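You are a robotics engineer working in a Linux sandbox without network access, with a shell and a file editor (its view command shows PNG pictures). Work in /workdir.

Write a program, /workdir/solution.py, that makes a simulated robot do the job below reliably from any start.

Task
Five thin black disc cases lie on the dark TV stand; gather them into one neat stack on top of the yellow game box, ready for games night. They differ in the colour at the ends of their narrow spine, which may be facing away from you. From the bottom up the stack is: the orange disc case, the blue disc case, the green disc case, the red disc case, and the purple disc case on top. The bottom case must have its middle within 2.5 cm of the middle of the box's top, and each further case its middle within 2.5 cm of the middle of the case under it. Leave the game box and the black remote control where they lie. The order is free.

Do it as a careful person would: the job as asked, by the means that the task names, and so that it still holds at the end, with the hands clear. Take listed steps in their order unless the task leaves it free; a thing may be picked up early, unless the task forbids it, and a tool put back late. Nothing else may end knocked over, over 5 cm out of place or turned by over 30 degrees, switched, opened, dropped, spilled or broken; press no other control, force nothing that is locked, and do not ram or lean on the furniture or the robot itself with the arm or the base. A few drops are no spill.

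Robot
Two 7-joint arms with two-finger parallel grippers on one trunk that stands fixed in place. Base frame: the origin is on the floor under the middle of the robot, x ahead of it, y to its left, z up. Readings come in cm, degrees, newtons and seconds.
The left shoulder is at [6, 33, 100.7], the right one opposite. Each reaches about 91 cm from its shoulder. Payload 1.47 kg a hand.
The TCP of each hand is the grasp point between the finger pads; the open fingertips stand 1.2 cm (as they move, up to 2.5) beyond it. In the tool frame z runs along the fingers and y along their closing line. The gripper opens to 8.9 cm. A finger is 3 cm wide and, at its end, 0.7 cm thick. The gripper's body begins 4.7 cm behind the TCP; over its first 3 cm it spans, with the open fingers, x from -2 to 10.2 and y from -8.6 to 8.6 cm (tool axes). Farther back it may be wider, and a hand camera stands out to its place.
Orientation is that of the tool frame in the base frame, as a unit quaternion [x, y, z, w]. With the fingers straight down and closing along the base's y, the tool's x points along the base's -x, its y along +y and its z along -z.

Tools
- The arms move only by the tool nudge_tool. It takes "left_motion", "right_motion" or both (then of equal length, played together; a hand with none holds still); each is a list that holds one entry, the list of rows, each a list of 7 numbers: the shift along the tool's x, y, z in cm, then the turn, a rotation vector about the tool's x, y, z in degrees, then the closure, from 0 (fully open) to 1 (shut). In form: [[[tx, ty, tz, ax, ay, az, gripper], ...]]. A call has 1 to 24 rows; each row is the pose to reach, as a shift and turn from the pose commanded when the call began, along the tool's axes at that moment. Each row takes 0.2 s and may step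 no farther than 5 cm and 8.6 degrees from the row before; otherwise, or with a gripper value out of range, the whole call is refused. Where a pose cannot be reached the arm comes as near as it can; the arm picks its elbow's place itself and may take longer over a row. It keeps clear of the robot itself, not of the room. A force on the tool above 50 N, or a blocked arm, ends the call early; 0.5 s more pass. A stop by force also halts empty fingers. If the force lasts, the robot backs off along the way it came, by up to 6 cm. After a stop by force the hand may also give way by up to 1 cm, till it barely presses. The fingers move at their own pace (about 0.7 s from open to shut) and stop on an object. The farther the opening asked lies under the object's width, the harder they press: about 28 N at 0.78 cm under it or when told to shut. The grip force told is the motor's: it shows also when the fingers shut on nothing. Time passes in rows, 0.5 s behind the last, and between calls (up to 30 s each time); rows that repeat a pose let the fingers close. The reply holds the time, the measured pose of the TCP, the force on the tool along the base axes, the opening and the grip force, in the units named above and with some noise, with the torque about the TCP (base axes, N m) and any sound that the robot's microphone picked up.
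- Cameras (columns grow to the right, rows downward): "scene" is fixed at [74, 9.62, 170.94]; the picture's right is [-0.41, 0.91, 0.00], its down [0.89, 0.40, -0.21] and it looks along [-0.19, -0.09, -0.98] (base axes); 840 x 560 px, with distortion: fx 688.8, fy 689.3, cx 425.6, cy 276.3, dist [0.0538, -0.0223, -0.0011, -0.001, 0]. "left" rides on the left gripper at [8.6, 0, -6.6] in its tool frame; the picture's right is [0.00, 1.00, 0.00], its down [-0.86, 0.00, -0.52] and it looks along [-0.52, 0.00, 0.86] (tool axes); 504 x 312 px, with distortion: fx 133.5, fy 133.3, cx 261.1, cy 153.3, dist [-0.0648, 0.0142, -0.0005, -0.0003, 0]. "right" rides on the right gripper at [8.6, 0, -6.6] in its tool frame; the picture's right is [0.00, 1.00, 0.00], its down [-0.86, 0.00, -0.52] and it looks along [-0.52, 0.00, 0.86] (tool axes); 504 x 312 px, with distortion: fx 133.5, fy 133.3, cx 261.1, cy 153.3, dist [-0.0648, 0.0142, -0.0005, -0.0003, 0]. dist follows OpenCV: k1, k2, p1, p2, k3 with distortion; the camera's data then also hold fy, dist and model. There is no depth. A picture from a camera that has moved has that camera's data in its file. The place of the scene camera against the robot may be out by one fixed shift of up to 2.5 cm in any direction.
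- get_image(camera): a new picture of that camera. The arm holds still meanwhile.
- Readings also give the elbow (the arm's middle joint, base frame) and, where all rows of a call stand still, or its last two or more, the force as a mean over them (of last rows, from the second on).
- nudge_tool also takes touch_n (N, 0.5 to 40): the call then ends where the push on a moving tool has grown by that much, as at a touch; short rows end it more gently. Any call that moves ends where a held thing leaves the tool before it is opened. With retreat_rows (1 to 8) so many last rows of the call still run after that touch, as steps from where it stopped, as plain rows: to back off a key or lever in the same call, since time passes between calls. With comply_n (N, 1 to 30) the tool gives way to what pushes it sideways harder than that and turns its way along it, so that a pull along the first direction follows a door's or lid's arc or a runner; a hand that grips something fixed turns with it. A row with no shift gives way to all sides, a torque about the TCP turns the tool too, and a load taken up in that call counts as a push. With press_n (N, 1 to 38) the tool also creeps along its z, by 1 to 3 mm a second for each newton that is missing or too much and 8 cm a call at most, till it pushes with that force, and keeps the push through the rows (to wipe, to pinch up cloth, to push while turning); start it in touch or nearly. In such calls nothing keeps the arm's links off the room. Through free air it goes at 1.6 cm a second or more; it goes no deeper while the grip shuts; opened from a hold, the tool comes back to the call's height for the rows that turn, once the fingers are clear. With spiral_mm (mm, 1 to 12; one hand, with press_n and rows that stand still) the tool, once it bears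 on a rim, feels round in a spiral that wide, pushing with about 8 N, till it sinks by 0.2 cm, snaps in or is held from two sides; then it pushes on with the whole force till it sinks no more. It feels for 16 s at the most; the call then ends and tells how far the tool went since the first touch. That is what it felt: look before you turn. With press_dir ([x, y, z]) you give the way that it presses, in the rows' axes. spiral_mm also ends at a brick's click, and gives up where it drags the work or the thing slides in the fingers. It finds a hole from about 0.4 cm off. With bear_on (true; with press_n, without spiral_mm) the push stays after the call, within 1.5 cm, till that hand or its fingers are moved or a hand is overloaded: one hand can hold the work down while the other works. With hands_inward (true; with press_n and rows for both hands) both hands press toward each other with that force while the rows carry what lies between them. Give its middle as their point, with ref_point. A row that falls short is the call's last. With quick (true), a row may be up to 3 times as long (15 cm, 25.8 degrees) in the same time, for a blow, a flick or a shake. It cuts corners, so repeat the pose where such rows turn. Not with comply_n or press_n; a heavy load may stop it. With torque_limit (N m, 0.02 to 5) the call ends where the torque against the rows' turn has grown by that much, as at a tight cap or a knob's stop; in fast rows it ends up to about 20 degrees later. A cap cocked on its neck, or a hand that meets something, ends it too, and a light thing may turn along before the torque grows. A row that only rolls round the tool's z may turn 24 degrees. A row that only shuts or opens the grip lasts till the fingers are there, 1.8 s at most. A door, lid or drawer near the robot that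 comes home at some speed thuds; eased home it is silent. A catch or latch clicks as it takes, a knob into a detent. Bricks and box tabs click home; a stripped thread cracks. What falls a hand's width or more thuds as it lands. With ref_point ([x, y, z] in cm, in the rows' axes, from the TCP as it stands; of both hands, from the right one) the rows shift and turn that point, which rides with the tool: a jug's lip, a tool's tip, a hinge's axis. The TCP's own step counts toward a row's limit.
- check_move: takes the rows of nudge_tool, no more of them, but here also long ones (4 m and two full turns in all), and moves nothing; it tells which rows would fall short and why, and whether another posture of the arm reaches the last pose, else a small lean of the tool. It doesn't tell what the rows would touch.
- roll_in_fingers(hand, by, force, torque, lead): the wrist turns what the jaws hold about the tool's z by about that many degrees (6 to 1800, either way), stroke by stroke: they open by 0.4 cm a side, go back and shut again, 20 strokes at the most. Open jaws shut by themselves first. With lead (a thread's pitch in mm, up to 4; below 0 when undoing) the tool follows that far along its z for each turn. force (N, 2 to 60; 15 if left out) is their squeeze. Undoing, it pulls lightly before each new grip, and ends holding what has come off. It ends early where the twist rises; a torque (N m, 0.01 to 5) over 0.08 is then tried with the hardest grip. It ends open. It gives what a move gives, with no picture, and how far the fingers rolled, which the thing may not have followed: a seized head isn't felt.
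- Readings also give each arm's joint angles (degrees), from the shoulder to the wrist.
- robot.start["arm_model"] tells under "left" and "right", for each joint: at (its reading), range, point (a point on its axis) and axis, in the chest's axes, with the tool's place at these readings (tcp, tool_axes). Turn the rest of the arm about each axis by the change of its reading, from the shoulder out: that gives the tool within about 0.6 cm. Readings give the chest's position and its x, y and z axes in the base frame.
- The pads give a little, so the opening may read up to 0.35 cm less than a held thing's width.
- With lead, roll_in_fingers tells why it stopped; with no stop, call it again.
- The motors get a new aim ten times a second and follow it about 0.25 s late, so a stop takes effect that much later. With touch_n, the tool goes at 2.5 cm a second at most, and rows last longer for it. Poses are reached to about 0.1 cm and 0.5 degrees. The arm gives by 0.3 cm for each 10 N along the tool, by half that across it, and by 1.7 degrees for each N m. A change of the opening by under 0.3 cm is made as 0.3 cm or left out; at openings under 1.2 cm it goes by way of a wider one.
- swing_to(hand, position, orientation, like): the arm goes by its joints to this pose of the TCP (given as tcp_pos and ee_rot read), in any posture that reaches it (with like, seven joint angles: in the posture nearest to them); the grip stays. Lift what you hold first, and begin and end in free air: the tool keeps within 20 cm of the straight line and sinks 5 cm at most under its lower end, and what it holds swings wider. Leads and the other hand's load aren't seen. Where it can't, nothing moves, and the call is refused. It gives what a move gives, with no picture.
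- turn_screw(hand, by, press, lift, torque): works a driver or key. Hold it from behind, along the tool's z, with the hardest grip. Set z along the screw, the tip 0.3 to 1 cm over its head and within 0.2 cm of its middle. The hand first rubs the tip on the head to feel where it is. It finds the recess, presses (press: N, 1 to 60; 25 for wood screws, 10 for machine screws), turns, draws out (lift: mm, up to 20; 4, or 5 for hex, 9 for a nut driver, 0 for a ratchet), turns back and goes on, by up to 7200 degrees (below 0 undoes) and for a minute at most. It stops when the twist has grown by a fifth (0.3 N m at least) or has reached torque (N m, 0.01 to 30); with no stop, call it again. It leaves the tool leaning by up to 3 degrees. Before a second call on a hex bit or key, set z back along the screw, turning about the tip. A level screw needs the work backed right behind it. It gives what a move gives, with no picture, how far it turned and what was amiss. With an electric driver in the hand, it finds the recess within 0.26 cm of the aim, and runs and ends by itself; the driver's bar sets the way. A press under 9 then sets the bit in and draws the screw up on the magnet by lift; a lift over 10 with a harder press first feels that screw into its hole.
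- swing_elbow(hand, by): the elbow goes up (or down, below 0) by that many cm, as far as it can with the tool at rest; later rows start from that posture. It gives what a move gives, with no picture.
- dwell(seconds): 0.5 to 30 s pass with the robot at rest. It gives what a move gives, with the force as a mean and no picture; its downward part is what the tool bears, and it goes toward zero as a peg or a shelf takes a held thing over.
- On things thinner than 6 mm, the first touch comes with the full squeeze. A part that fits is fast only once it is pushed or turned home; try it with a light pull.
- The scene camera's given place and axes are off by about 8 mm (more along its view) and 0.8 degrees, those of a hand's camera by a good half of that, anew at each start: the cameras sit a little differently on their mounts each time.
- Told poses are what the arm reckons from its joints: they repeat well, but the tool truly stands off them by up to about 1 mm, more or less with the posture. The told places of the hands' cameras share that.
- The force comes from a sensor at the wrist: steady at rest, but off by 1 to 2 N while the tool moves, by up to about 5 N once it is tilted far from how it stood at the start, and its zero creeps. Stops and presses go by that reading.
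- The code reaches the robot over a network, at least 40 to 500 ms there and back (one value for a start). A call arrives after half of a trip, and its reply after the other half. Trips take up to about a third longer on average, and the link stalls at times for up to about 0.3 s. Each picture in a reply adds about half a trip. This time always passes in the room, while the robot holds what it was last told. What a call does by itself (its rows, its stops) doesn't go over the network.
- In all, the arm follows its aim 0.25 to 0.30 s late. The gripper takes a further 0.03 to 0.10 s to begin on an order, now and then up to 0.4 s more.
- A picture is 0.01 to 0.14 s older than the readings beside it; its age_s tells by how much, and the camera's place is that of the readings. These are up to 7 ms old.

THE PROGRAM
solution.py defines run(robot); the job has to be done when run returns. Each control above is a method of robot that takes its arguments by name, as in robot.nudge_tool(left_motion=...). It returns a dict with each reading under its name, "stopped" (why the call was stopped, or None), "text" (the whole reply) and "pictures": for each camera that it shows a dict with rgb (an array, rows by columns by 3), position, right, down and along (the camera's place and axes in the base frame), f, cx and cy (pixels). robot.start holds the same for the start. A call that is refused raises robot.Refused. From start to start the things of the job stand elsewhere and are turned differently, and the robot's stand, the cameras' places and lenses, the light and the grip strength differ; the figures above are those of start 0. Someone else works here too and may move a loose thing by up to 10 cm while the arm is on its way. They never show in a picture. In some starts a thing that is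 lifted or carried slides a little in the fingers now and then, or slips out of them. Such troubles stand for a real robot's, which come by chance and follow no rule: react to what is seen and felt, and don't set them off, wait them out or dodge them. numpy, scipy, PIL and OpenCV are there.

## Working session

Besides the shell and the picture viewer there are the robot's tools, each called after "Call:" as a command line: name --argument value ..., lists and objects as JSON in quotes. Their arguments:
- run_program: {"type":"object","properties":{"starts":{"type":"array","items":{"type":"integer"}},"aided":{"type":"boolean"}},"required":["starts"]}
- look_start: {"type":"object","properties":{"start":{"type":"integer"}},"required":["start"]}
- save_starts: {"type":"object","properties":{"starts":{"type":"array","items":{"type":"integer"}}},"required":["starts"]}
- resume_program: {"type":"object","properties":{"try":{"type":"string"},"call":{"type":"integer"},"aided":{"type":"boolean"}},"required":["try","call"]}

Start 0 reads:
time_s: 0.0
left_tcp_pos: [53.72, 24.57, 91.1]
left_ee_rot: [0.0, 1.0, 0.0, 0.0]
left_force: [0.0, 0.0, 0.0]
left_torque: [0.0, 0.0, 0.0]
left_finger_gap: 8.88
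left_grip_force: 0.0
left_joint angles: [-22.0, 7.4, 33.0, 119.0, -5.0, 54.8, -166.3]
left_elbow: [14.58, 33.4, 129.19]
right_tcp_pos: [52.34, -22.23, 89.48]
right_ee_rot: [0.001, 1.0, 0.0, 0.0]
right_force: [0.0, 0.0, 0.0]
right_torque: [0.0, 0.0, 0.0]
right_finger_gap: 8.88
right_grip_force: 0.1
right_joint angles: [117.3, -42.4, -92.0, 119.0, -46.8, 67.8, -133.4]
right_elbow: [19.79, -48.31, 122.19]
chest position: [0.01, -0.0, 100.7]
chest axes: [[1.0, -0.0002, 0.0], [0.0002, 1.0, 0.0], [0.0, 0.0, 1.0]]
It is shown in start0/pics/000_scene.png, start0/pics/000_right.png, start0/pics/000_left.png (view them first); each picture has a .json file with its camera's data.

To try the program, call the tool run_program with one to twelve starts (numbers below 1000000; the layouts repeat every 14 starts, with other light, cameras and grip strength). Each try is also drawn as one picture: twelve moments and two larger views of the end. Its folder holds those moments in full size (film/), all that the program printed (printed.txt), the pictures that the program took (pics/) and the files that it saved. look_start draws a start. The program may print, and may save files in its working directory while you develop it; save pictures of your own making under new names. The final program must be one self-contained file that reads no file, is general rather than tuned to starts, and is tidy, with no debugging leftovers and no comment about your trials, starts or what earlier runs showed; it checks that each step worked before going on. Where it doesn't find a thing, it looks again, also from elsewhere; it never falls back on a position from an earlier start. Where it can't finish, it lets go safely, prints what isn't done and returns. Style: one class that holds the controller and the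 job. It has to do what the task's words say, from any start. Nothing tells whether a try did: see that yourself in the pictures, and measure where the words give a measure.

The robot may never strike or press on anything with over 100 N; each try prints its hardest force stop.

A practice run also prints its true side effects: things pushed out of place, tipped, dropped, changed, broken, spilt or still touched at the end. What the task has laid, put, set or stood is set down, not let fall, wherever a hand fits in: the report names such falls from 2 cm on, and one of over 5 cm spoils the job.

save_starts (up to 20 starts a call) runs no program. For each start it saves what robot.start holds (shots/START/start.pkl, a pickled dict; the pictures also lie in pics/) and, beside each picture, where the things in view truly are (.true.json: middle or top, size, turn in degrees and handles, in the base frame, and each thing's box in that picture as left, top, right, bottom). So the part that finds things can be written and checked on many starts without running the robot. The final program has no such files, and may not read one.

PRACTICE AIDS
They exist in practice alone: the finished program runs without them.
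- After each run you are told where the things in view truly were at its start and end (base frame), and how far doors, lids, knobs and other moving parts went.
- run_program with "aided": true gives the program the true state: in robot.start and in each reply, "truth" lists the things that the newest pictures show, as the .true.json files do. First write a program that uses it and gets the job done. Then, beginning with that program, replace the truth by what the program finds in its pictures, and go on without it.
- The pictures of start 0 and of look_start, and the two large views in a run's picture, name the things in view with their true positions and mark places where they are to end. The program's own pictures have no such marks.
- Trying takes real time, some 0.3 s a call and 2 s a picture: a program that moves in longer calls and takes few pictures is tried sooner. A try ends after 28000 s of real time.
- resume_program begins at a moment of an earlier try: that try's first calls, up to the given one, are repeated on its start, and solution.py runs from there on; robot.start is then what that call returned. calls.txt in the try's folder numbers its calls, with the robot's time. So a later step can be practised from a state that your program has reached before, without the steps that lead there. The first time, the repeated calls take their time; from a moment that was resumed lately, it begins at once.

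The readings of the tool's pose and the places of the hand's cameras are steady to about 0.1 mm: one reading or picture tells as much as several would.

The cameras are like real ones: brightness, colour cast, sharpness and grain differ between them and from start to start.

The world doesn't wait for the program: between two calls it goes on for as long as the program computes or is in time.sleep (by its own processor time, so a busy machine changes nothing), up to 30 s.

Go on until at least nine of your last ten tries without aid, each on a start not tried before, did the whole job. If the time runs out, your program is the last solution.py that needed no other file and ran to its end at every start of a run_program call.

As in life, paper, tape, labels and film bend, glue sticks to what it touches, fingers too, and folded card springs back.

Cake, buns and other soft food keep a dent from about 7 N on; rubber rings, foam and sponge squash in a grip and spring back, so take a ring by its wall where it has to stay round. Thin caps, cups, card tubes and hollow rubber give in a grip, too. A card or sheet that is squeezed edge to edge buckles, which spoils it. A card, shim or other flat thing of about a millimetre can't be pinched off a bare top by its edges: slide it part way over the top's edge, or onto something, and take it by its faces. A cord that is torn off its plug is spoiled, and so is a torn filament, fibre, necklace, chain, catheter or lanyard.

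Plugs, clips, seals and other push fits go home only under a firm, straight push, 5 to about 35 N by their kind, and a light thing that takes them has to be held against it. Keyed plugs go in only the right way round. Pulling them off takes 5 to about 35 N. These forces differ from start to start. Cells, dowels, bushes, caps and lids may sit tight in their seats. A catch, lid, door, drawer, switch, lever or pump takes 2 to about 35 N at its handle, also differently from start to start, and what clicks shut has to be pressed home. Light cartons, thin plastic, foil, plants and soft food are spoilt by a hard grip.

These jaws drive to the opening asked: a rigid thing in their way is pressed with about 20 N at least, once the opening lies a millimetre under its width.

```bash
cd /workdir; ls -laR . | head -50; cat start0/pics/*.json; nproc; python3 -c "import cv2, scipy, numpy; print(cv2.__version__, scipy.__version__, numpy.__version__)"; pip list 2>/dev/null
```

```text
.:
total 16
drwxr-xr-x  4 agent agent 4096 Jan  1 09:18 .
drwxr-xr-x 22 root  root  4096 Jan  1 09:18 ..
drwxr-xr-x  2 agent agent 4096 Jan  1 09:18 pics
drwxr-xr-x  3 agent agent 4096 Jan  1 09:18 start0

./pics:
total 8
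drwxr-xr-x 2 agent agent 4096 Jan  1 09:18 .
drwxr-xr-x 4 agent agent 4096 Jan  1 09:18 ..

./start0:
total 12
drwxr-xr-x 3 agent agent 4096 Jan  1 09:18 .
drwxr-xr-x 4 agent agent 4096 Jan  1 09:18 ..
drwxr-xr-x 2 agent agent 4096 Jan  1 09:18 pics

./start0/pics:
total 1040
drwxr-xr-x 2 agent agent   4096 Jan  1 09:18 .
drwxr-xr-x 3 agent agent   4096 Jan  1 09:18 ..
-rw-r--r-- 1 agent agent    271 Jan  1  1970 000_left.json
-rw-r--r-- 1 agent agent 192286 Jan  1  1970 000_left.png
-rw-r--r-- 1 agent agent    273 Jan  1  1970 000_right.json
-rw-r--r-- 1 agent agent 227524 Jan  1  1970 000_right.png
-rw-r--r-- 1 agent agent    271 Jan  1  1970 000_scene.json
-rw-r--r-- 1 agent agent 618727 Jan  1  1970 000_scene.png
{"position": [45.09, 24.46, 97.66], "right": [0.0011, 1.0, -0.0], "down": [0.8553, -0.0009, 0.5181], "along": [0.5181, -0.0006, -0.8553], "f": 133.5, "cx": 261.1, "cy": 153.3, "fy": 133.3, "dist": [-0.0648, 0.0142, -0.0005, -0.0003, 0], "model": "radial", "age_s": 0.031}{"position": [43.68, -22.17, 96.0], "right": [0.002, 1.0, -0.0004], "down": [0.8551, -0.0015, 0.5185], "along": [0.5185, -0.0013, -0.8551], "f": 133.5, "cx": 261.1, "cy": 153.3, "fy": 133.3, "dist": [-0.0648, 0.0142, -0.0005, -0.0003, 0], "model": "radial", "age_s": 0.048}{"position": [74.0, 9.62, 170.94], "right": [-0.4069, 0.9135, 0.0], "down": [0.8927, 0.3976, -0.212], "along": [-0.1936, -0.0862, -0.9773], "f": 688.8, "cx": 425.6, "cy": 276.3, "fy": 689.3, "dist": [0.0538, -0.0223, -0.0011, -0.001, 0], "model": "radial", "age_s": 0.04}2
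4.12.0 1.16.1 2.3.5
```

View /workdir/start0/pics/000_scene.png

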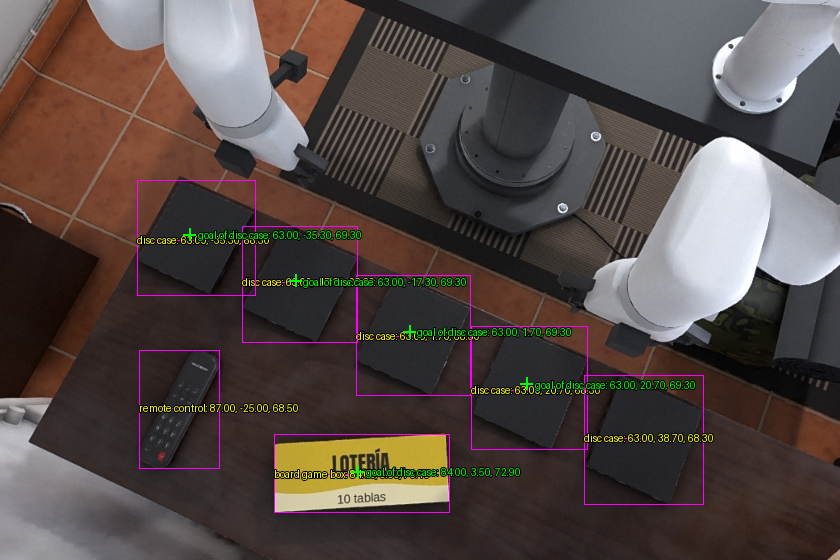

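View /workdir/start0/pics/000_right.png

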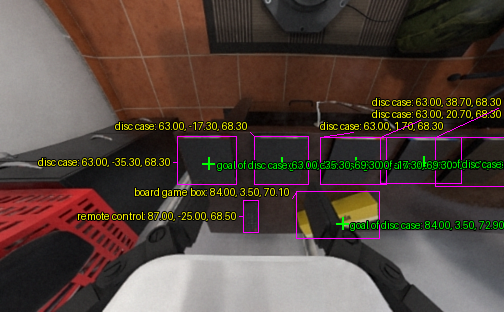

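View /workdir/start0/pics/000_left.png

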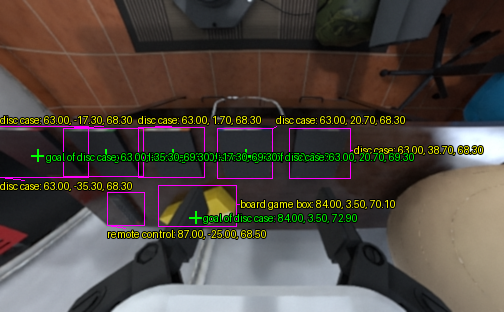

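Call:
save_starts --starts '[0,1,2,3,4,5,6,7,8,9,10,11,12,13]'

```text
shots/0: start.pkl, pics/000_scene.true.json, pics/000_right.true.json, pics/000_left.true.json
shots/1: start.pkl, pics/000_scene.true.json, pics/000_right.true.json, pics/000_left.true.json
shots/2: start.pkl, pics/000_scene.true.json, pics/000_right.true.json, pics/000_left.true.json
shots/3: start.pkl, pics/000_scene.true.json, pics/000_right.true.json, pics/000_left.true.json
shots/4: start.pkl, pics/000_scene.true.json, pics/000_right.true.json, pics/000_left.true.json
shots/5: start.pkl, pics/000_scene.true.json, pics/000_right.true.json, pics/000_left.true.json
shots/6: start.pkl, pics/000_scene.true.json, pics/000_right.true.json, pics/000_left.true.json
shots/7: start.pkl, pics/000_scene.true.json, pics/000_right.true.json, pics/000_left.true.json
shots/8: start.pkl, pics/000_scene.true.json, pics/000_right.true.json, pics/000_left.true.json
shots/9: start.pkl, pics/000_scene.true.json, pics/000_right.true.json, pics/000_left.true.json
shots/10: start.pkl, pics/000_scene.true.json, pics/000_right.true.json, pics/000_left.true.json
shots/11: start.pkl, pics/000_scene.true.json, pics/000_right.true.json, pics/000_left.true.json
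shots/12: start.pkl, pics/000_scene.true.json, pics/000_right.true.json, pics/000_left.true.json
shots/13: start.pkl, pics/000_scene.true.json, pics/000_right.true.json, pics/000_left.true.json
```

```bash
cd /workdir; ls shots/0/pics; cat shots/0/pics/000_scene.true.json; echo; python3 -c "
import pickle
s=pickle.load(open('shots/0/start.pkl','rb'))
for k,v in s.items():
    if k=='pictures':
        for c,p in v.items(): print(c,{a:(b if a!='rgb' else b.shape) for a,b in p.items()})
    else: print(k,repr(v))
"
python3 -c "
import json
for i in range(14):
    print(i)
    d=json.load(open(f'/workdir/shots/{i}/pics/000_scene.true.json'))
    for t in (d if isinstance(d,list) else d.get('things',d)): print('  ',t)
"
```

```text
000_left.json
000_left.png
000_left.true.json
000_right.json
000_right.png
000_right.true.json
000_scene.json
000_scene.png
000_scene.true.json
{"time_s": 0.0, "things": [{"name": "disc case", "centre": [63.0, 1.7, 68.3], "size": [1.4, 14.2, 12.5], "yaw": 90.0, "tilt": 90, "foot_top_z": [67.6, 69.0], "box": [356, 275, 470, 395]}, {"name": "board game box", "centre": [84.0, 3.5, 70.1], "size": [24.0, 9.0, 5.0], "yaw": 117.0, "tilt": 0, "foot_top_z": [67.6, 72.6], "box": [274, 434, 449, 512]}, {"name": "disc case", "centre": [63.0, 20.7, 68.3], "size": [1.4, 14.2, 12.5], "yaw": 90.0, "tilt": 90, "foot_top_z": [67.6, 69.0], "box": [471, 326, 587, 449]}, {"name": "disc case", "centre": [63.0, -17.3, 68.3], "size": [1.4, 14.2, 12.5], "yaw": 90.0, "tilt": 90, "foot_top_z": [67.6, 69.0], "box": [242, 226, 357, 342]}, {"name": "disc case", "centre": [63.0, -35.3, 68.3], "size": [1.4, 14.2, 12.5], "yaw": -90.0, "tilt": 90, "foot_top_z": [67.6, 69.0], "box": [137, 180, 255, 295]}, {"name": "disc case", "centre": [63.0, 38.7, 68.3], "size": [1.4, 14.2, 12.5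], "yaw": 90.0, "tilt": 90, "foot_top_z": [67.6, 69.0], "box": [584, 375, 703, 504]}, {"name": "remote control", "centre": [87.0, -25.0, 68.5], "size": [4.6, 17.5, 1.7], "yaw": -90.0, "tilt": 0, "foot_top_z": [67.6, 69.3], "box": [139, 350, 219, 468]}]}
stopped None
text 'time_s: 0.0\nleft_tcp_pos: [53.72, 24.57, 91.1]\nleft_ee_rot: [0.0, 1.0, 0.0, 0.0]\nleft_force: [0.0, 0.0, 0.0]\nleft_torque: [0.0, 0.0, 0.0]\nleft_finger_gap: 8.88\nleft_grip_force: 0.0\nleft_joint angles: [-22.0, 7.4, 33.0, 119.0, -5.0, 54.8, -166.3]\nleft_elbow: [14.58, 33.4, 129.19]\nright_tcp_pos: [52.34, -22.23, 89.48]\nright_ee_rot: [0.001, 1.0, 0.0, 0.0]\nright_force: [0.0, 0.0, 0.0]\nright_torque: [0.0, 0.0, 0.0]\nright_finger_gap: 8.88\nright_grip_force: 0.1\nright_joint angles: [117.3, -42.4, -92.0, 119.0, -46.8, 67.8, -133.4]\nright_elbow: [19.79, -48.31, 122.19]\nchest position: [0.01, -0.0, 100.7]\nchest axes: [[1.0, -0.0002, 0.0], [0.0002, 1.0, 0.0], [0.0, 0.0, 1.0]]'
time_s 0.0
left_tcp_pos [53.72, 24.57, 91.1]
left_ee_rot [0.0, 1.0, 0.0, 0.0]
left_force [0.0, 0.0, 0.0]
left_torque [0.0, 0.0, 0.0]
left_finger_gap 8.88
left_grip_force 0.0
left_joint angles [-22.0, 7.4, 33.0, 119.0, -5.0, 54.8, -166.3]
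left_elbow [14.58, 33.4, 129.19]
right_tcp_pos [52.34, -22.23, 89.48]
right_ee_rot [0.001, 1.0, 0.0, 0.0]
right_force [0.0, 0.0, 0.0]
right_torque [0.0, 0.0, 0.0]
right_finger_gap 8.88
right_grip_force 0.1
right_joint angles [117.3, -42.4, -92.0, 119.0, -46.8, 67.8, -133.4]
right_elbow [19.79, -48.31, 122.19]
chest position [0.01, -0.0, 100.7]
chest axes [[1.0, -0.0002, 0.0], [0.0002, 1.0, 0.0], [0.0, 0.0, 1.0]]
scene {'position': array([ 74.  ,   9.62, 170.94]), 'right': array([-0.4069,  0.9135,  0.    ]), 'down': array([ 0.8927,  0.3976, -0.212 ]), 'along': array([-0.1936, -0.0862, -0.9773]), 'f': 688.8, 'cx': 425.6, 'cy': 276.3, 'fy': 689.3, 'dist': array([ 0.0538, -0.0223, -0.0011, -0.001 ,  0.    ]), 'model': 'radial', 'age_s': 0.04, 'rgb': (560, 840, 3)}
right {'position': array([ 43.68, -22.17,  96.  ]), 'right': array([ 2.e-03,  1.e+00, -4.e-04]), 'down': array([ 0.8551, -0.0015,  0.5185]), 'along': array([ 0.5185, -0.0013, -0.8551]), 'f': 133.5, 'cx': 261.1, 'cy': 153.3, 'fy': 133.3, 'dist': array([-0.0648,  0.0142, -0.0005, -0.0003,  0.    ]), 'model': 'radial', 'age_s': 0.048, 'rgb': (312, 504, 3)}
left {'position': array([45.09, 24.46, 97.66]), 'right': array([ 0.0011,  1.    , -0.    ]), 'down': array([ 0.8553, -0.0009,  0.5181]), 'along': array([ 5.181e-01, -6.000e-04, -8.553e-01]), 'f': 133.5, 'cx': 261.1, 'cy': 153.3, 'fy': 133.3, 'dist': array([-0.0648,  0.0142, -0.0005, -0.0003,  0.    ]), 'model': 'radial', 'age_s': 0.031, 'rgb': (312, 504, 3)}
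arm_model {'left': {'at': [-21.96, 7.42, 33.01, 119.03, -4.96, 54.8, -166.32], 'range': [[-175.0, 175.0], [-116.0, 118.0], [-175.0, 175.0], [-3.0, 181.0], [-175.0, 175.0], [-95.0, 178.0], [-175.0, 175.0]], 'point': [[6.0, 33.0, 0.0], [6.0, 33.0, 0.0], [9.51, 34.42, 29.05], [14.63, 33.39, 28.49], [46.31, 26.37, 15.07], [46.31, 26.37, 15.07], [53.7, 24.57, 5.38]], 'axis': [[0.0, 0.0, -1.0], [-0.3739, 0.9275, 0.0], [-0.1198, -0.0483, -0.9916], [0.1875, 0.9797, -0.0704], [-0.7943, 0.1934, 0.5759], [0.2368, 0.9716, 0.0003], [-0.0008, -0.0002, 1.0]], 'slides': [False, False, False, False, False, False, False], 'tcp': [53.71, 24.57, -9.6], 'tool_axes': [[-1.0, 0.0004, -0.0008], [0.0004, 1.0, 0.0002], [0.0008, 0.0002, -1.0]]}, 'right': {'at': [117.32, -42.44, -92.02, 118.97, -46.82, 67.76, -133.4], 'range': [[-175.0, 175.0], [-116.0, 118.0], [-175.0, 175.0], [-3.0, 181.0], [-175.0, 175.0], [-95.0, 178.0], [-175.0, 175.0]], 'point': [[6.0, -33.0, 0.0], [6.0, -33.0, 0.0], [15.07, -50.57, 21.62], [19.8, -48.28, 21.5], [47.1, -27.72, 13.45], [47.1, -27.72, 13.45], [52.34, -22.21, 3.76]], 'axis': [[0.0, 0.0, 1.0], [-0.8885, -0.4589, 0.0], [0.3097, -0.5996, 0.7379], [-0.3071, 0.6714, 0.6745], [0.6372, 0.6714, -0.3783], [-0.7256, 0.6881, -0.0009], [0.0008, -0.0005, -1.0]], 'slides': [False, False, False, False, False, False, False], 'tcp': [52.35, -22.21, -11.22], 'tool_axes': [[-1.0, 0.0014, -0.0008], [0.0014, 1.0, -0.0005], [0.0008, -0.0005, -1.0]]}}
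0
   {'name': 'disc case', 'centre': [63.0, 1.7, 68.3], 'size': [1.4, 14.2, 12.5], 'yaw': 90.0, 'tilt': 90, 'foot_top_z': [67.6, 69.0], 'box': [356, 275, 470, 395]}
   {'name': 'board game box', 'centre': [84.0, 3.5, 70.1], 'size': [24.0, 9.0, 5.0], 'yaw': 117.0, 'tilt': 0, 'foot_top_z': [67.6, 72.6], 'box': [274, 434, 449, 512]}
   {'name': 'disc case', 'centre': [63.0, 20.7, 68.3], 'size': [1.4, 14.2, 12.5], 'yaw': 90.0, 'tilt': 90, 'foot_top_z': [67.6, 69.0], 'box': [471, 326, 587, 449]}
   {'name': 'disc case', 'centre': [63.0, -17.3, 68.3], 'size': [1.4, 14.2, 12.5], 'yaw': 90.0, 'tilt': 90, 'foot_top_z': [67.6, 69.0], 'box': [242, 226, 357, 342]}
   {'name': 'disc case', 'centre': [63.0, -35.3, 68.3], 'size': [1.4, 14.2, 12.5], 'yaw': -90.0, 'tilt': 90, 'foot_top_z': [67.6, 69.0], 'box': [137, 180, 255, 295]}
   {'name': 'disc case', 'centre': [63.0, 38.7, 68.3], 'size': [1.4, 14.2, 12.5], 'yaw': 90.0, 'tilt': 90, 'foot_top_z': [67.6, 69.0], 'box': [584, 375, 703, 504]}
   {'name': 'remote control', 'centre': [87.0, -25.0, 68.5], 'size': [4.6, 17.5, 1.7], 'yaw': -90.0, 'tilt': 0, 'foot_top_z': [67.6, 69.3], 'box': [139, 350, 219, 468]}
1
   {'name': 'disc case', 'centre': [58.0, 1.7, 68.3], 'size': [1.4, 14.2, 12.5], 'yaw': 90.0, 'tilt': 90, 'foot_top_z': [67.6, 69.0], 'box': [335, 288, 420, 378]}
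   {'name': 'board game box', 'centre': [82.4, 4.2, 70.1], 'size': [24.0, 9.0, 5.0], 'yaw': 41.0, 'tilt': 0, 'foot_top_z': [67.6, 72.6], 'box': [297, 389, 391, 539]}
   {'name': 'disc case', 'centre': [58.0, 20.7, 68.3], 'size': [1.4, 14.2, 12.5], 'yaw': 90.0, 'tilt': 90, 'foot_top_z': [67.6, 69.0], 'box': [428, 320, 503, 411]}
   {'name': 'disc case', 'centre': [58.0, -17.3, 68.3], 'size': [1.4, 14.2, 12.5], 'yaw': 90.0, 'tilt': 90, 'foot_top_z': [67.6, 69.0], 'box': [249, 257, 331, 345]}
   {'name': 'disc case', 'centre': [58.0, -35.3, 68.3], 'size': [1.4, 14.2, 12.5], 'yaw': -90.0, 'tilt': 90, 'foot_top_z': [67.6, 69.0], 'box': [180, 227, 247, 296]}
   {'name': 'disc case', 'centre': [58.0, 38.7, 68.3], 'size': [1.4, 14.2, 12.5], 'yaw': 90.0, 'tilt': 90, 'foot_top_z': [67.6, 69.0], 'box': [515, 353, 600, 444]}
   {'name': 'remote control', 'centre': [82.0, -25.0, 68.5], 'size': [4.6, 17.5, 1.7], 'yaw': -90.0, 'tilt': 0, 'foot_top_z': [67.6, 69.3], 'box': [174, 360, 230, 453]}
2
   {'name': 'disc case', 'centre': [58.0, 1.7, 68.3], 'size': [1.4, 14.2, 12.5], 'yaw': 90.0, 'tilt': 90, 'foot_top_z': [67.6, 69.0], 'box': [377, 270, 451, 351]}
   {'name': 'board game box', 'centre': [75.6, 3.4, 70.1], 'size': [24.0, 9.0, 5.0], 'yaw': 68.0, 'tilt': 0, 'foot_top_z': [67.6, 72.6], 'box': [343, 349, 488, 460]}
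   {'name': 'disc case', 'centre': [58.0, 20.7, 68.3], 'size': [1.4, 14.2, 12.5], 'yaw': 90.0, 'tilt': 90, 'foot_top_z': [67.6, 69.0], 'box': [481, 279, 553, 360]}
   {'name': 'disc case', 'centre': [58.0, -17.3, 68.3], 'size': [1.4, 14.2, 12.5], 'yaw': 90.0, 'tilt': 90, 'foot_top_z': [67.6, 69.0], 'box': [274, 262, 352, 342]}
   {'name': 'disc case', 'centre': [58.0, -35.3, 68.3], 'size': [1.4, 14.2, 12.5], 'yaw': -90.0, 'tilt': 90, 'foot_top_z': [67.6, 69.0], 'box': [176, 254, 257, 334]}
   {'name': 'disc case', 'centre': [58.0, 38.7, 68.3], 'size': [1.4, 14.2, 12.5], 'yaw': 90.0, 'tilt': 90, 'foot_top_z': [67.6, 69.0], 'box': [578, 287, 650, 368]}
   {'name': 'remote control', 'centre': [82.0, -25.0, 68.5], 'size': [4.6, 17.5, 1.7], 'yaw': -90.0, 'tilt': 0, 'foot_top_z': [67.6, 69.3], 'box': [231, 378, 271, 480]}
3
   {'name': 'disc case', 'centre': [58.0, -3.2, 68.3], 'size': [1.4, 14.2, 12.5], 'yaw': 90.0, 'tilt': 90, 'foot_top_z': [67.6, 69.0], 'box': [412, 224, 513, 333]}
   {'name': 'board game box', 'centre': [79.0, -2.0, 70.1], 'size': [24.0, 9.0, 5.0], 'yaw': 142.0, 'tilt': 0, 'foot_top_z': [67.6, 72.6], 'box': [405, 65, 567, 216]}
   {'name': 'disc case', 'centre': [58.0, 15.8, 68.3], 'size': [1.4, 14.2, 12.5], 'yaw': 90.0, 'tilt': 90, 'foot_top_z': [67.6, 69.0], 'box': [287, 196, 391, 306]}
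   {'name': 'disc case', 'centre': [58.0, -22.2, 68.3], 'size': [1.4, 14.2, 12.5], 'yaw': 90.0, 'tilt': 90, 'foot_top_z': [67.6, 69.0], 'box': [536, 250, 638, 346]}
   {'name': 'disc case', 'centre': [58.0, -40.3, 68.3], 'size': [1.4, 14.2, 12.5], 'yaw': -90.0, 'tilt': 90, 'foot_top_z': [67.6, 69.0], 'box': [672, 276, 760, 378]}
   {'name': 'disc case', 'centre': [58.0, 33.8, 68.3], 'size': [1.4, 14.2, 12.5], 'yaw': 90.0, 'tilt': 90, 'foot_top_z': [67.6, 69.0], 'box': [169, 185, 277, 280]}
   {'name': 'remote control', 'centre': [82.0, -30.0, 68.5], 'size': [4.6, 17.5, 1.7], 'yaw': -90.0, 'tilt': 0, 'foot_top_z': [67.6, 69.3], 'box': [642, 109, 690, 221]}
4
   {'name': 'disc case', 'centre': [58.0, 1.8, 68.3], 'size': [1.4, 14.2, 12.5], 'yaw': 90.0, 'tilt': 90, 'foot_top_z': [67.6, 69.0], 'box': [377, 234, 470, 329]}
   {'name': 'board game box', 'centre': [81.3, 6.2, 70.1], 'size': [24.0, 9.0, 5.0], 'yaw': -132.0, 'tilt': 0, 'foot_top_z': [67.6, 72.6], 'box': [417, 338, 579, 453]}
   {'name': 'disc case', 'centre': [58.0, 20.8, 68.3], 'size': [1.4, 14.2, 12.5], 'yaw': 90.0, 'tilt': 90, 'foot_top_z': [67.6, 69.0], 'box': [475, 204, 571, 295]}
   {'name': 'disc case', 'centre': [58.0, -17.2, 68.3], 'size': [1.4, 14.2, 12.5], 'yaw': 90.0, 'tilt': 90, 'foot_top_z': [67.6, 69.0], 'box': [272, 266, 365, 364]}
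   {'name': 'disc case', 'centre': [58.0, -35.3, 68.3], 'size': [1.4, 14.2, 12.5], 'yaw': -90.0, 'tilt': 90, 'foot_top_z': [67.6, 69.0], 'box': [167, 297, 262, 400]}
   {'name': 'disc case', 'centre': [58.0, 38.8, 68.3], 'size': [1.4, 14.2, 12.5], 'yaw': 90.0, 'tilt': 90, 'foot_top_z': [67.6, 69.0], 'box': [565, 175, 663, 263]}
5
   {'name': 'disc case', 'centre': [63.0, -3.3, 68.3], 'size': [1.4, 14.2, 12.5], 'yaw': 90.0, 'tilt': 90, 'foot_top_z': [67.6, 69.0], 'box': [392, 244, 495, 345]}
   {'name': 'board game box', 'centre': [80.8, -1.2, 70.1], 'size': [24.0, 9.0, 5.0], 'yaw': 104.0, 'tilt': 0, 'foot_top_z': [67.6, 72.6], 'box': [458, 286, 582, 434]}
   {'name': 'disc case', 'centre': [63.0, 15.7, 68.3], 'size': [1.4, 14.2, 12.5], 'yaw': 90.0, 'tilt': 90, 'foot_top_z': [67.6, 69.0], 'box': [470, 187, 570, 280]}
   {'name': 'disc case', 'centre': [63.0, -22.3, 68.3], 'size': [1.4, 14.2, 12.5], 'yaw': 90.0, 'tilt': 90, 'foot_top_z': [67.6, 69.0], 'box': [309, 307, 414, 415]}
   {'name': 'disc case', 'centre': [63.0, -40.3, 68.3], 'size': [1.4, 14.2, 12.5], 'yaw': -90.0, 'tilt': 90, 'foot_top_z': [67.6, 69.0], 'box': [216, 371, 330, 489]}
   {'name': 'disc case', 'centre': [63.0, 33.7, 68.3], 'size': [1.4, 14.2, 12.5], 'yaw': 90.0, 'tilt': 90, 'foot_top_z': [67.6, 69.0], 'box': [538, 136, 637, 224]}
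   {'name': 'remote control', 'centre': [87.0, -30.0, 68.5], 'size': [4.6, 17.5, 1.7], 'yaw': -90.0, 'tilt': 0, 'foot_top_z': [67.6, 69.3], 'box': [370, 454, 456, 559]}
6
   {'name': 'disc case', 'centre': [63.0, 1.7, 68.3], 'size': [1.4, 14.2, 12.5], 'yaw': 90.0, 'tilt': 90, 'foot_top_z': [67.6, 69.0], 'box': [356, 276, 450, 378]}
   {'name': 'board game box', 'centre': [80.1, 6.3, 70.1], 'size': [24.0, 9.0, 5.0], 'yaw': -72.0, 'tilt': 0, 'foot_top_z': [67.6, 72.6], 'box': [380, 354, 539, 491]}
   {'name': 'disc case', 'centre': [63.0, 20.7, 68.3], 'size': [1.4, 14.2, 12.5], 'yaw': 90.0, 'tilt': 90, 'foot_top_z': [67.6, 69.0], 'box': [463, 246, 560, 347]}
   {'name': 'disc case', 'centre': [63.0, -17.3, 68.3], 'size': [1.4, 14.2, 12.5], 'yaw': 90.0, 'tilt': 90, 'foot_top_z': [67.6, 69.0], 'box': [244, 307, 340, 412]}
   {'name': 'disc case', 'centre': [63.0, -35.3, 68.3], 'size': [1.4, 14.2, 12.5], 'yaw': -90.0, 'tilt': 90, 'foot_top_z': [67.6, 69.0], 'box': [133, 337, 232, 445]}
   {'name': 'disc case', 'centre': [63.0, 38.7, 68.3], 'size': [1.4, 14.2, 12.5], 'yaw': 90.0, 'tilt': 90, 'foot_top_z': [67.6, 69.0], 'box': [563, 218, 662, 317]}
7
   {'name': 'disc case', 'centre': [58.0, 6.7, 68.3], 'size': [1.4, 14.2, 12.5], 'yaw': 90.0, 'tilt': 90, 'foot_top_z': [67.6, 69.0], 'box': [379, 247, 486, 349]}
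   {'name': 'board game box', 'centre': [87.5, 9.2, 70.1], 'size': [24.0, 9.0, 5.0], 'yaw': 63.0, 'tilt': 0, 'foot_top_z': [67.6, 72.6], 'box': [490, 355, 658, 460]}
   {'name': 'disc case', 'centre': [58.0, 25.7, 68.3], 'size': [1.4, 14.2, 12.5], 'yaw': 90.0, 'tilt': 90, 'foot_top_z': [67.6, 69.0], 'box': [455, 183, 559, 277]}
   {'name': 'disc case', 'centre': [58.0, -12.3, 68.3], 'size': [1.4, 14.2, 12.5], 'yaw': 90.0, 'tilt': 90, 'foot_top_z': [67.6, 69.0], 'box': [294, 315, 406, 428]}
   {'name': 'disc case', 'centre': [58.0, -30.3, 68.3], 'size': [1.4, 14.2, 12.5], 'yaw': -90.0, 'tilt': 90, 'foot_top_z': [67.6, 69.0], 'box': [204, 387, 324, 512]}
   {'name': 'disc case', 'centre': [58.0, 43.7, 68.3], 'size': [1.4, 14.2, 12.5], 'yaw': 90.0, 'tilt': 90, 'foot_top_z': [67.6, 69.0], 'box': [521, 127, 622, 215]}
   {'name': 'remote control', 'centre': [82.0, -20.0, 68.5], 'size': [4.6, 17.5, 1.7], 'yaw': -90.0, 'tilt': 0, 'foot_top_z': [67.6, 69.3], 'box': [369, 466, 463, 562]}
8
   {'name': 'disc case', 'centre': [58.0, 1.8, 68.3], 'size': [1.4, 14.2, 12.5], 'yaw': 90.0, 'tilt': 90, 'foot_top_z': [67.6, 69.0], 'box': [365, 258, 456, 355]}
   {'name': 'board game box', 'centre': [77.4, 4.0, 70.1], 'size': [24.0, 9.0, 5.0], 'yaw': 67.0, 'tilt': 0, 'foot_top_z': [67.6, 72.6], 'box': [351, 372, 533, 483]}
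   {'name': 'disc case', 'centre': [58.0, 20.8, 68.3], 'size': [1.4, 14.2, 12.5], 'yaw': 90.0, 'tilt': 90, 'foot_top_z': [67.6, 69.0], 'box': [483, 245, 578, 340]}
   {'name': 'disc case', 'centre': [58.0, -17.2, 68.3], 'size': [1.4, 14.2, 12.5], 'yaw': 90.0, 'tilt': 90, 'foot_top_z': [67.6, 69.0], 'box': [244, 271, 332, 372]}
   {'name': 'disc case', 'centre': [58.0, -35.3, 68.3], 'size': [1.4, 14.2, 12.5], 'yaw': -90.0, 'tilt': 90, 'foot_top_z': [67.6, 69.0], 'box': [123, 285, 212, 388]}
   {'name': 'disc case', 'centre': [58.0, 38.8, 68.3], 'size': [1.4, 14.2, 12.5], 'yaw': 90.0, 'tilt': 90, 'foot_top_z': [67.6, 69.0], 'box': [592, 230, 693, 326]}
9
   {'name': 'disc case', 'centre': [58.0, -3.3, 68.3], 'size': [1.4, 14.2, 12.5], 'yaw': 90.0, 'tilt': 90, 'foot_top_z': [67.6, 69.0], 'box': [371, 246, 467, 346]}
   {'name': 'board game box', 'centre': [79.6, 1.1, 70.1], 'size': [24.0, 9.0, 5.0], 'yaw': -76.0, 'tilt': 0, 'foot_top_z': [67.6, 72.6], 'box': [391, 355, 568, 490]}
   {'name': 'disc case', 'centre': [58.0, 15.7, 68.3], 'size': [1.4, 14.2, 12.5], 'yaw': 90.0, 'tilt': 90, 'foot_top_z': [67.6, 69.0], 'box': [484, 223, 583, 321]}
   {'name': 'disc case', 'centre': [58.0, -22.3, 68.3], 'size': [1.4, 14.2, 12.5], 'yaw': 90.0, 'tilt': 90, 'foot_top_z': [67.6, 69.0], 'box': [254, 269, 348, 372]}
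   {'name': 'disc case', 'centre': [58.0, -40.3, 68.3], 'size': [1.4, 14.2, 12.5], 'yaw': -90.0, 'tilt': 90, 'foot_top_z': [67.6, 69.0], 'box': [137, 301, 231, 398]}
   {'name': 'disc case', 'centre': [58.0, 33.7, 68.3], 'size': [1.4, 14.2, 12.5], 'yaw': 90.0, 'tilt': 90, 'foot_top_z': [67.6, 69.0], 'box': [591, 208, 692, 298]}
   {'name': 'remote control', 'centre': [82.0, -30.0, 68.5], 'size': [4.6, 17.5, 1.7], 'yaw': -90.0, 'tilt': 0, 'foot_top_z': [67.6, 69.3], 'box': [248, 425, 296, 556]}
10
   {'name': 'disc case', 'centre': [63.0, 6.7, 68.3], 'size': [1.4, 14.2, 12.5], 'yaw': 90.0, 'tilt': 90, 'foot_top_z': [67.6, 69.0], 'box': [323, 246, 427, 349]}
   {'name': 'board game box', 'centre': [81.7, 11.2, 70.1], 'size': [24.0, 9.0, 5.0], 'yaw': 74.0, 'tilt': 0, 'foot_top_z': [67.6, 72.6], 'box': [255, 312, 365, 465]}
   {'name': 'disc case', 'centre': [63.0, 25.7, 68.3], 'size': [1.4, 14.2, 12.5], 'yaw': 90.0, 'tilt': 90, 'foot_top_z': [67.6, 69.0], 'box': [393, 323, 498, 429]}
   {'name': 'disc case', 'centre': [63.0, -12.3, 68.3], 'size': [1.4, 14.2, 12.5], 'yaw': 90.0, 'tilt': 90, 'foot_top_z': [67.6, 69.0], 'box': [255, 171, 359, 271]}
   {'name': 'disc case', 'centre': [63.0, -30.3, 68.3], 'size': [1.4, 14.2, 12.5], 'yaw': -90.0, 'tilt': 90, 'foot_top_z': [67.6, 69.0], 'box': [192, 101, 296, 200]}
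   {'name': 'disc case', 'centre': [63.0, 43.7, 68.3], 'size': [1.4, 14.2, 12.5], 'yaw': 90.0, 'tilt': 90, 'foot_top_z': [67.6, 69.0], 'box': [461, 399, 569, 511]}
   {'name': 'remote control', 'centre': [87.0, -20.0, 68.5], 'size': [4.6, 17.5, 1.7], 'yaw': -90.0, 'tilt': 0, 'foot_top_z': [67.6, 69.3], 'box': [133, 238, 222, 314]}
11
   {'name': 'disc case', 'centre': [58.0, -3.3, 68.3], 'size': [1.4, 14.2, 12.5], 'yaw': 90.0, 'tilt': 90, 'foot_top_z': [67.6, 69.0], 'box': [431, 269, 497, 329]}
   {'name': 'board game box', 'centre': [74.3, -0.3, 70.1], 'size': [24.0, 9.0, 5.0], 'yaw': -93.0, 'tilt': 0, 'foot_top_z': [67.6, 72.6], 'box': [510, 235, 566, 348]}
   {'name': 'disc case', 'centre': [58.0, 15.7, 68.3], 'size': [1.4, 14.2, 12.5], 'yaw': 90.0, 'tilt': 90, 'foot_top_z': [67.6, 69.0], 'box': [439, 190, 504, 248]}
   {'name': 'disc case', 'centre': [58.0, -22.3, 68.3], 'size': [1.4, 14.2, 12.5], 'yaw': 90.0, 'tilt': 90, 'foot_top_z': [67.6, 69.0], 'box': [429, 352, 492, 415]}
   {'name': 'disc case', 'centre': [58.0, -40.3, 68.3], 'size': [1.4, 14.2, 12.5], 'yaw': -90.0, 'tilt': 90, 'foot_top_z': [67.6, 69.0], 'box': [416, 437, 486, 501]}
   {'name': 'disc case', 'centre': [58.0, 33.7, 68.3], 'size': [1.4, 14.2, 12.5], 'yaw': 90.0, 'tilt': 90, 'foot_top_z': [67.6, 69.0], 'box': [446, 117, 506, 174]}
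   {'name': 'remote control', 'centre': [82.0, -30.0, 68.5], 'size': [4.6, 17.5, 1.7], 'yaw': -90.0, 'tilt': 0, 'foot_top_z': [67.6, 69.3], 'box': [523, 415, 604, 444]}
12
   {'name': 'disc case', 'centre': [63.0, -3.3, 68.3], 'size': [1.4, 14.2, 12.5], 'yaw': 90.0, 'tilt': 90, 'foot_top_z': [67.6, 69.0], 'box': [415, 237, 520, 349]}
   {'name': 'board game box', 'centre': [81.4, -0.3, 70.1], 'size': [24.0, 9.0, 5.0], 'yaw': -78.0, 'tilt': 0, 'foot_top_z': [67.6, 72.6], 'box': [404, 133, 567, 212]}
   {'name': 'disc case', 'centre': [63.0, 15.7, 68.3], 'size': [1.4, 14.2, 12.5], 'yaw': 90.0, 'tilt': 90, 'foot_top_z': [67.6, 69.0], 'box': [294, 203, 402, 313]}
   {'name': 'disc case', 'centre': [63.0, -22.3, 68.3], 'size': [1.4, 14.2, 12.5], 'yaw': 90.0, 'tilt': 90, 'foot_top_z': [67.6, 69.0], 'box': [536, 272, 643, 388]}
   {'name': 'disc case', 'centre': [63.0, -40.3, 68.3], 'size': [1.4, 14.2, 12.5], 'yaw': -90.0, 'tilt': 90, 'foot_top_z': [67.6, 69.0], 'box': [655, 308, 763, 426]}
   {'name': 'disc case', 'centre': [63.0, 33.7, 68.3], 'size': [1.4, 14.2, 12.5], 'yaw': 90.0, 'tilt': 90, 'foot_top_z': [67.6, 69.0], 'box': [182, 185, 290, 278]}
13
   {'name': 'disc case', 'centre': [58.0, 1.7, 68.3], 'size': [1.4, 14.2, 12.5], 'yaw': 90.0, 'tilt': 90, 'foot_top_z': [67.6, 69.0], 'box': [348, 246, 455, 352]}
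   {'name': 'board game box', 'centre': [76.8, 3.1, 70.1], 'size': [24.0, 9.0, 5.0], 'yaw': 78.0, 'tilt': 0, 'foot_top_z': [67.6, 72.6], 'box': [260, 299, 377, 456]}
   {'name': 'disc case', 'centre': [58.0, 20.7, 68.3], 'size': [1.4, 14.2, 12.5], 'yaw': 90.0, 'tilt': 90, 'foot_top_z': [67.6, 69.0], 'box': [417, 329, 528, 440]}
   {'name': 'disc case', 'centre': [58.0, -17.3, 68.3], 'size': [1.4, 14.2, 12.5], 'yaw': 90.0, 'tilt': 90, 'foot_top_z': [67.6, 69.0], 'box': [280, 166, 387, 269]}
   {'name': 'disc case', 'centre': [58.0, -35.3, 68.3], 'size': [1.4, 14.2, 12.5], 'yaw': -90.0, 'tilt': 90, 'foot_top_z': [67.6, 69.0], 'box': [218, 98, 324, 193]}
   {'name': 'disc case', 'centre': [58.0, 38.7, 68.3], 'size': [1.4, 14.2, 12.5], 'yaw': 90.0, 'tilt': 90, 'foot_top_z': [67.6, 69.0], 'box': [485, 411, 600, 529]}
   {'name': 'remote control', 'centre': [82.0, -25.0, 68.5], 'size': [4.6, 17.5, 1.7], 'yaw': -90.0, 'tilt': 0, 'foot_top_z': [67.6, 69.3], 'box': [151, 231, 244, 308]}
```

```bash
cd /workdir; mkdir -p v; python3 -c "
import pickle,cv2,numpy as np
ims=[]
for i in range(14):
    s=pickle.load(open(f'shots/{i}/start.pkl','rb'))
    im=s['pictures']['scene']['rgb'][:,:,::-1].copy()
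    cv2.putText(im,str(i),(10,30),0,1,(0,255,0),2)
    ims.append(im)
    print(i,s['left_tcp_pos'],s['right_tcp_pos'],s['chest position'],s['chest axes'][0],s['pictures']['scene']['position'],s['pictures']['scene']['along'],s['pictures']['scene']['f'],s['pictures']['left']['f'],s['pictures']['right']['f'],s['left_joint angles'],s['right_joint angles'])
ims+= [np.zeros_like(ims[0])]*2
for k in range(4):
    cv2.imwrite(f'v/m{k}.png',np.vstack([np.hstack(ims[4*k:4*k+2]),np.hstack(ims[4*k+2:4*k+4])]))
"
```

```text
0 [53.72, 24.57, 91.1] [52.34, -22.23, 89.48] [0.01, -0.0, 100.7] [1.0, -0.0002, 0.0] [ 74.     9.62 170.94] [-0.1936 -0.0862 -0.9773] 688.8 133.5 133.5 [-22.0, 7.4, 33.0, 119.0, -5.0, 54.8, -166.3] [117.3, -42.4, -92.0, 119.0, -46.8, 67.8, -133.4]
1 [51.69, 21.66, 90.71] [63.46, -19.74, 94.84] [-0.0, 0.0, 100.7] [1.0, -0.0002, 0.0] [ 59.58  12.07 172.76] [-0.1369 -0.0492 -0.9894] 529.4 133.5 133.5 [-16.6, 4.7, 31.1, 122.5, -3.1, 53.4, -163.8] [-22.7, 31.6, 46.8, 87.5, -23.8, 71.2, -152.4]
2 [49.03, 27.79, 94.54] [58.2, -23.82, 95.46] [0.02, -0.01, 100.69] [1.0, -0.0002, 0.0] [ 93.39   6.09 201.06] [-0.2975 -0.0271 -0.9543] 746.5 133.5 133.5 [71.0, -11.7, -61.2, 126.4, -11.9, 59.8, -163.7] [-54.1, 41.4, 83.2, 101.4, -42.3, 76.9, -141.5]
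3 [63.76, 17.55, 91.03] [49.4, -18.75, 94.53] [-0.01, -0.0, 100.7] [1.0, 0.0, 0.0] [ 40.2   -1.42 171.31] [ 0.1657  0.0355 -0.9855] 699.8 133.5 133.5 [-20.5, 36.0, 46.9, 88.4, -27.6, 67.7, -148.4] [15.2, -1.1, 3.0, 121.9, 0.0, 59.2, -161.8]
4 [47.91, 23.62, 97.0] [35.75, -16.04, 88.59] [0.02, 0.01, 100.7] [1.0, 0.0, 0.0] [ 94.04 -10.34 166.22] [-0.3575  0.1317 -0.9246] 600.9 133.5 133.5 [91.5, -26.7, -69.8, 123.5, -26.9, 68.7, -145.6] [56.8, -20.3, -27.0, 149.5, -12.0, 49.2, -140.8]
5 [55.44, 16.0, 96.4] [60.11, -26.91, 89.49] [-0.02, 0.01, 100.7] [1.0, -0.0002, 0.0] [ 87.59 -27.2  164.69] [-0.276   0.2359 -0.9317] 567.6 133.5 133.5 [4.6, 10.6, 15.5, 104.9, -3.1, 64.9, -158.8] [-51.4, 42.3, 72.7, 103.0, -43.4, 68.8, -145.2]
6 [46.86, 17.89, 96.46] [51.65, -20.78, 97.36] [0.01, 0.0, 100.71] [1.0, -0.0002, 0.0] [ 73.4    1.68 170.46] [-0.1696  0.0519 -0.9842] 628.7 133.5 133.5 [39.0, -6.5, -18.1, 124.2, -2.3, 62.0, -157.9] [-69.9, 18.8, 92.3, 114.7, -20.4, 67.3, -149.3]
7 [45.0, 28.76, 97.63] [53.71, -17.52, 90.97] [0.0, 0.0, 100.7] [1.0, -0.0002, 0.0] [ 84.55 -20.04 166.36] [-0.2736  0.2624 -0.9254] 596.3 133.5 133.5 [81.9, -39.7, -62.2, 128.8, -35.8, 75.3, -143.5] [-50.3, 33.1, 78.7, 113.2, -36.3, 64.6, -136.4]
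8 [59.12, 24.77, 91.07] [37.59, -10.77, 88.32] [0.01, -0.0, 100.69] [1.0, 0.0, 0.0] [ 89.7   -0.31 166.  ] [-0.3434  0.0453 -0.9381] 662.8 133.5 133.5 [-10.1, 16.8, 20.9, 106.3, -7.0, 58.1, -166.3] [41.0, -9.1, -5.8, 141.5, -1.3, 47.6, -143.9]
9 [59.42, 23.87, 89.69] [60.55, -27.11, 93.65] [-0.0, 0.01, 100.69] [1.0, -0.0002, 0.0] [ 89.72  -8.72 167.32] [-0.3401  0.0777 -0.9372] 649.9 133.5 133.5 [-25.7, 22.1, 39.8, 106.0, -16.6, 57.8, -159.0] [-52.7, 43.2, 78.1, 98.4, -43.7, 75.8, -145.6]
10 [45.16, 28.44, 97.65] [51.97, -12.34, 89.2] [0.0, -0.02, 100.69] [1.0, -0.0002, 0.0] [ 61.83  20.65 170.07] [-0.0825 -0.0919 -0.9923] 564.1 133.5 133.5 [82.5, -39.1, -62.7, 128.5, -35.4, 75.1, -143.5] [-15.5, 14.8, 42.2, 115.8, -12.5, 53.7, -146.9]
11 [59.51, 23.44, 90.05] [51.31, -22.17, 95.39] [0.0, -0.01, 100.71] [1.0, -0.0002, 0.0] [ 48.95 -10.09 170.82] [-0.0101  0.1052 -0.9944] 448.7 133.5 133.5 [-34.2, 26.1, 51.0, 104.8, -23.2, 60.2, -154.2] [7.5, 0.1, 5.9, 119.0, 0.0, 60.9, -166.6]
12 [62.79, 18.23, 97.21] [34.55, -18.4, 88.93] [0.0, -0.01, 100.72] [1.0, -0.0002, 0.0] [ 42.15  -3.19 169.18] [ 0.2134  0.0647 -0.9748] 679.3 133.5 133.5 [-24.8, 32.5, 53.1, 85.1, -26.3, 75.6, -149.4] [62.3, -28.0, -35.0, 152.5, -19.7, 52.7, -137.1]
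13 [46.45, 26.36, 96.0] [50.56, -22.23, 94.61] [-0.0, 0.01, 100.69] [1.0, -0.0002, 0.0] [ 62.69  11.84 170.41] [-0.0853 -0.101  -0.9912] 586.1 133.5 133.5 [84.6, -31.0, -66.0, 128.1, -30.3, 68.7, -145.9] [10.8, -0.9, 2.8, 121.5, 0.0, 59.3, -166.4]
```

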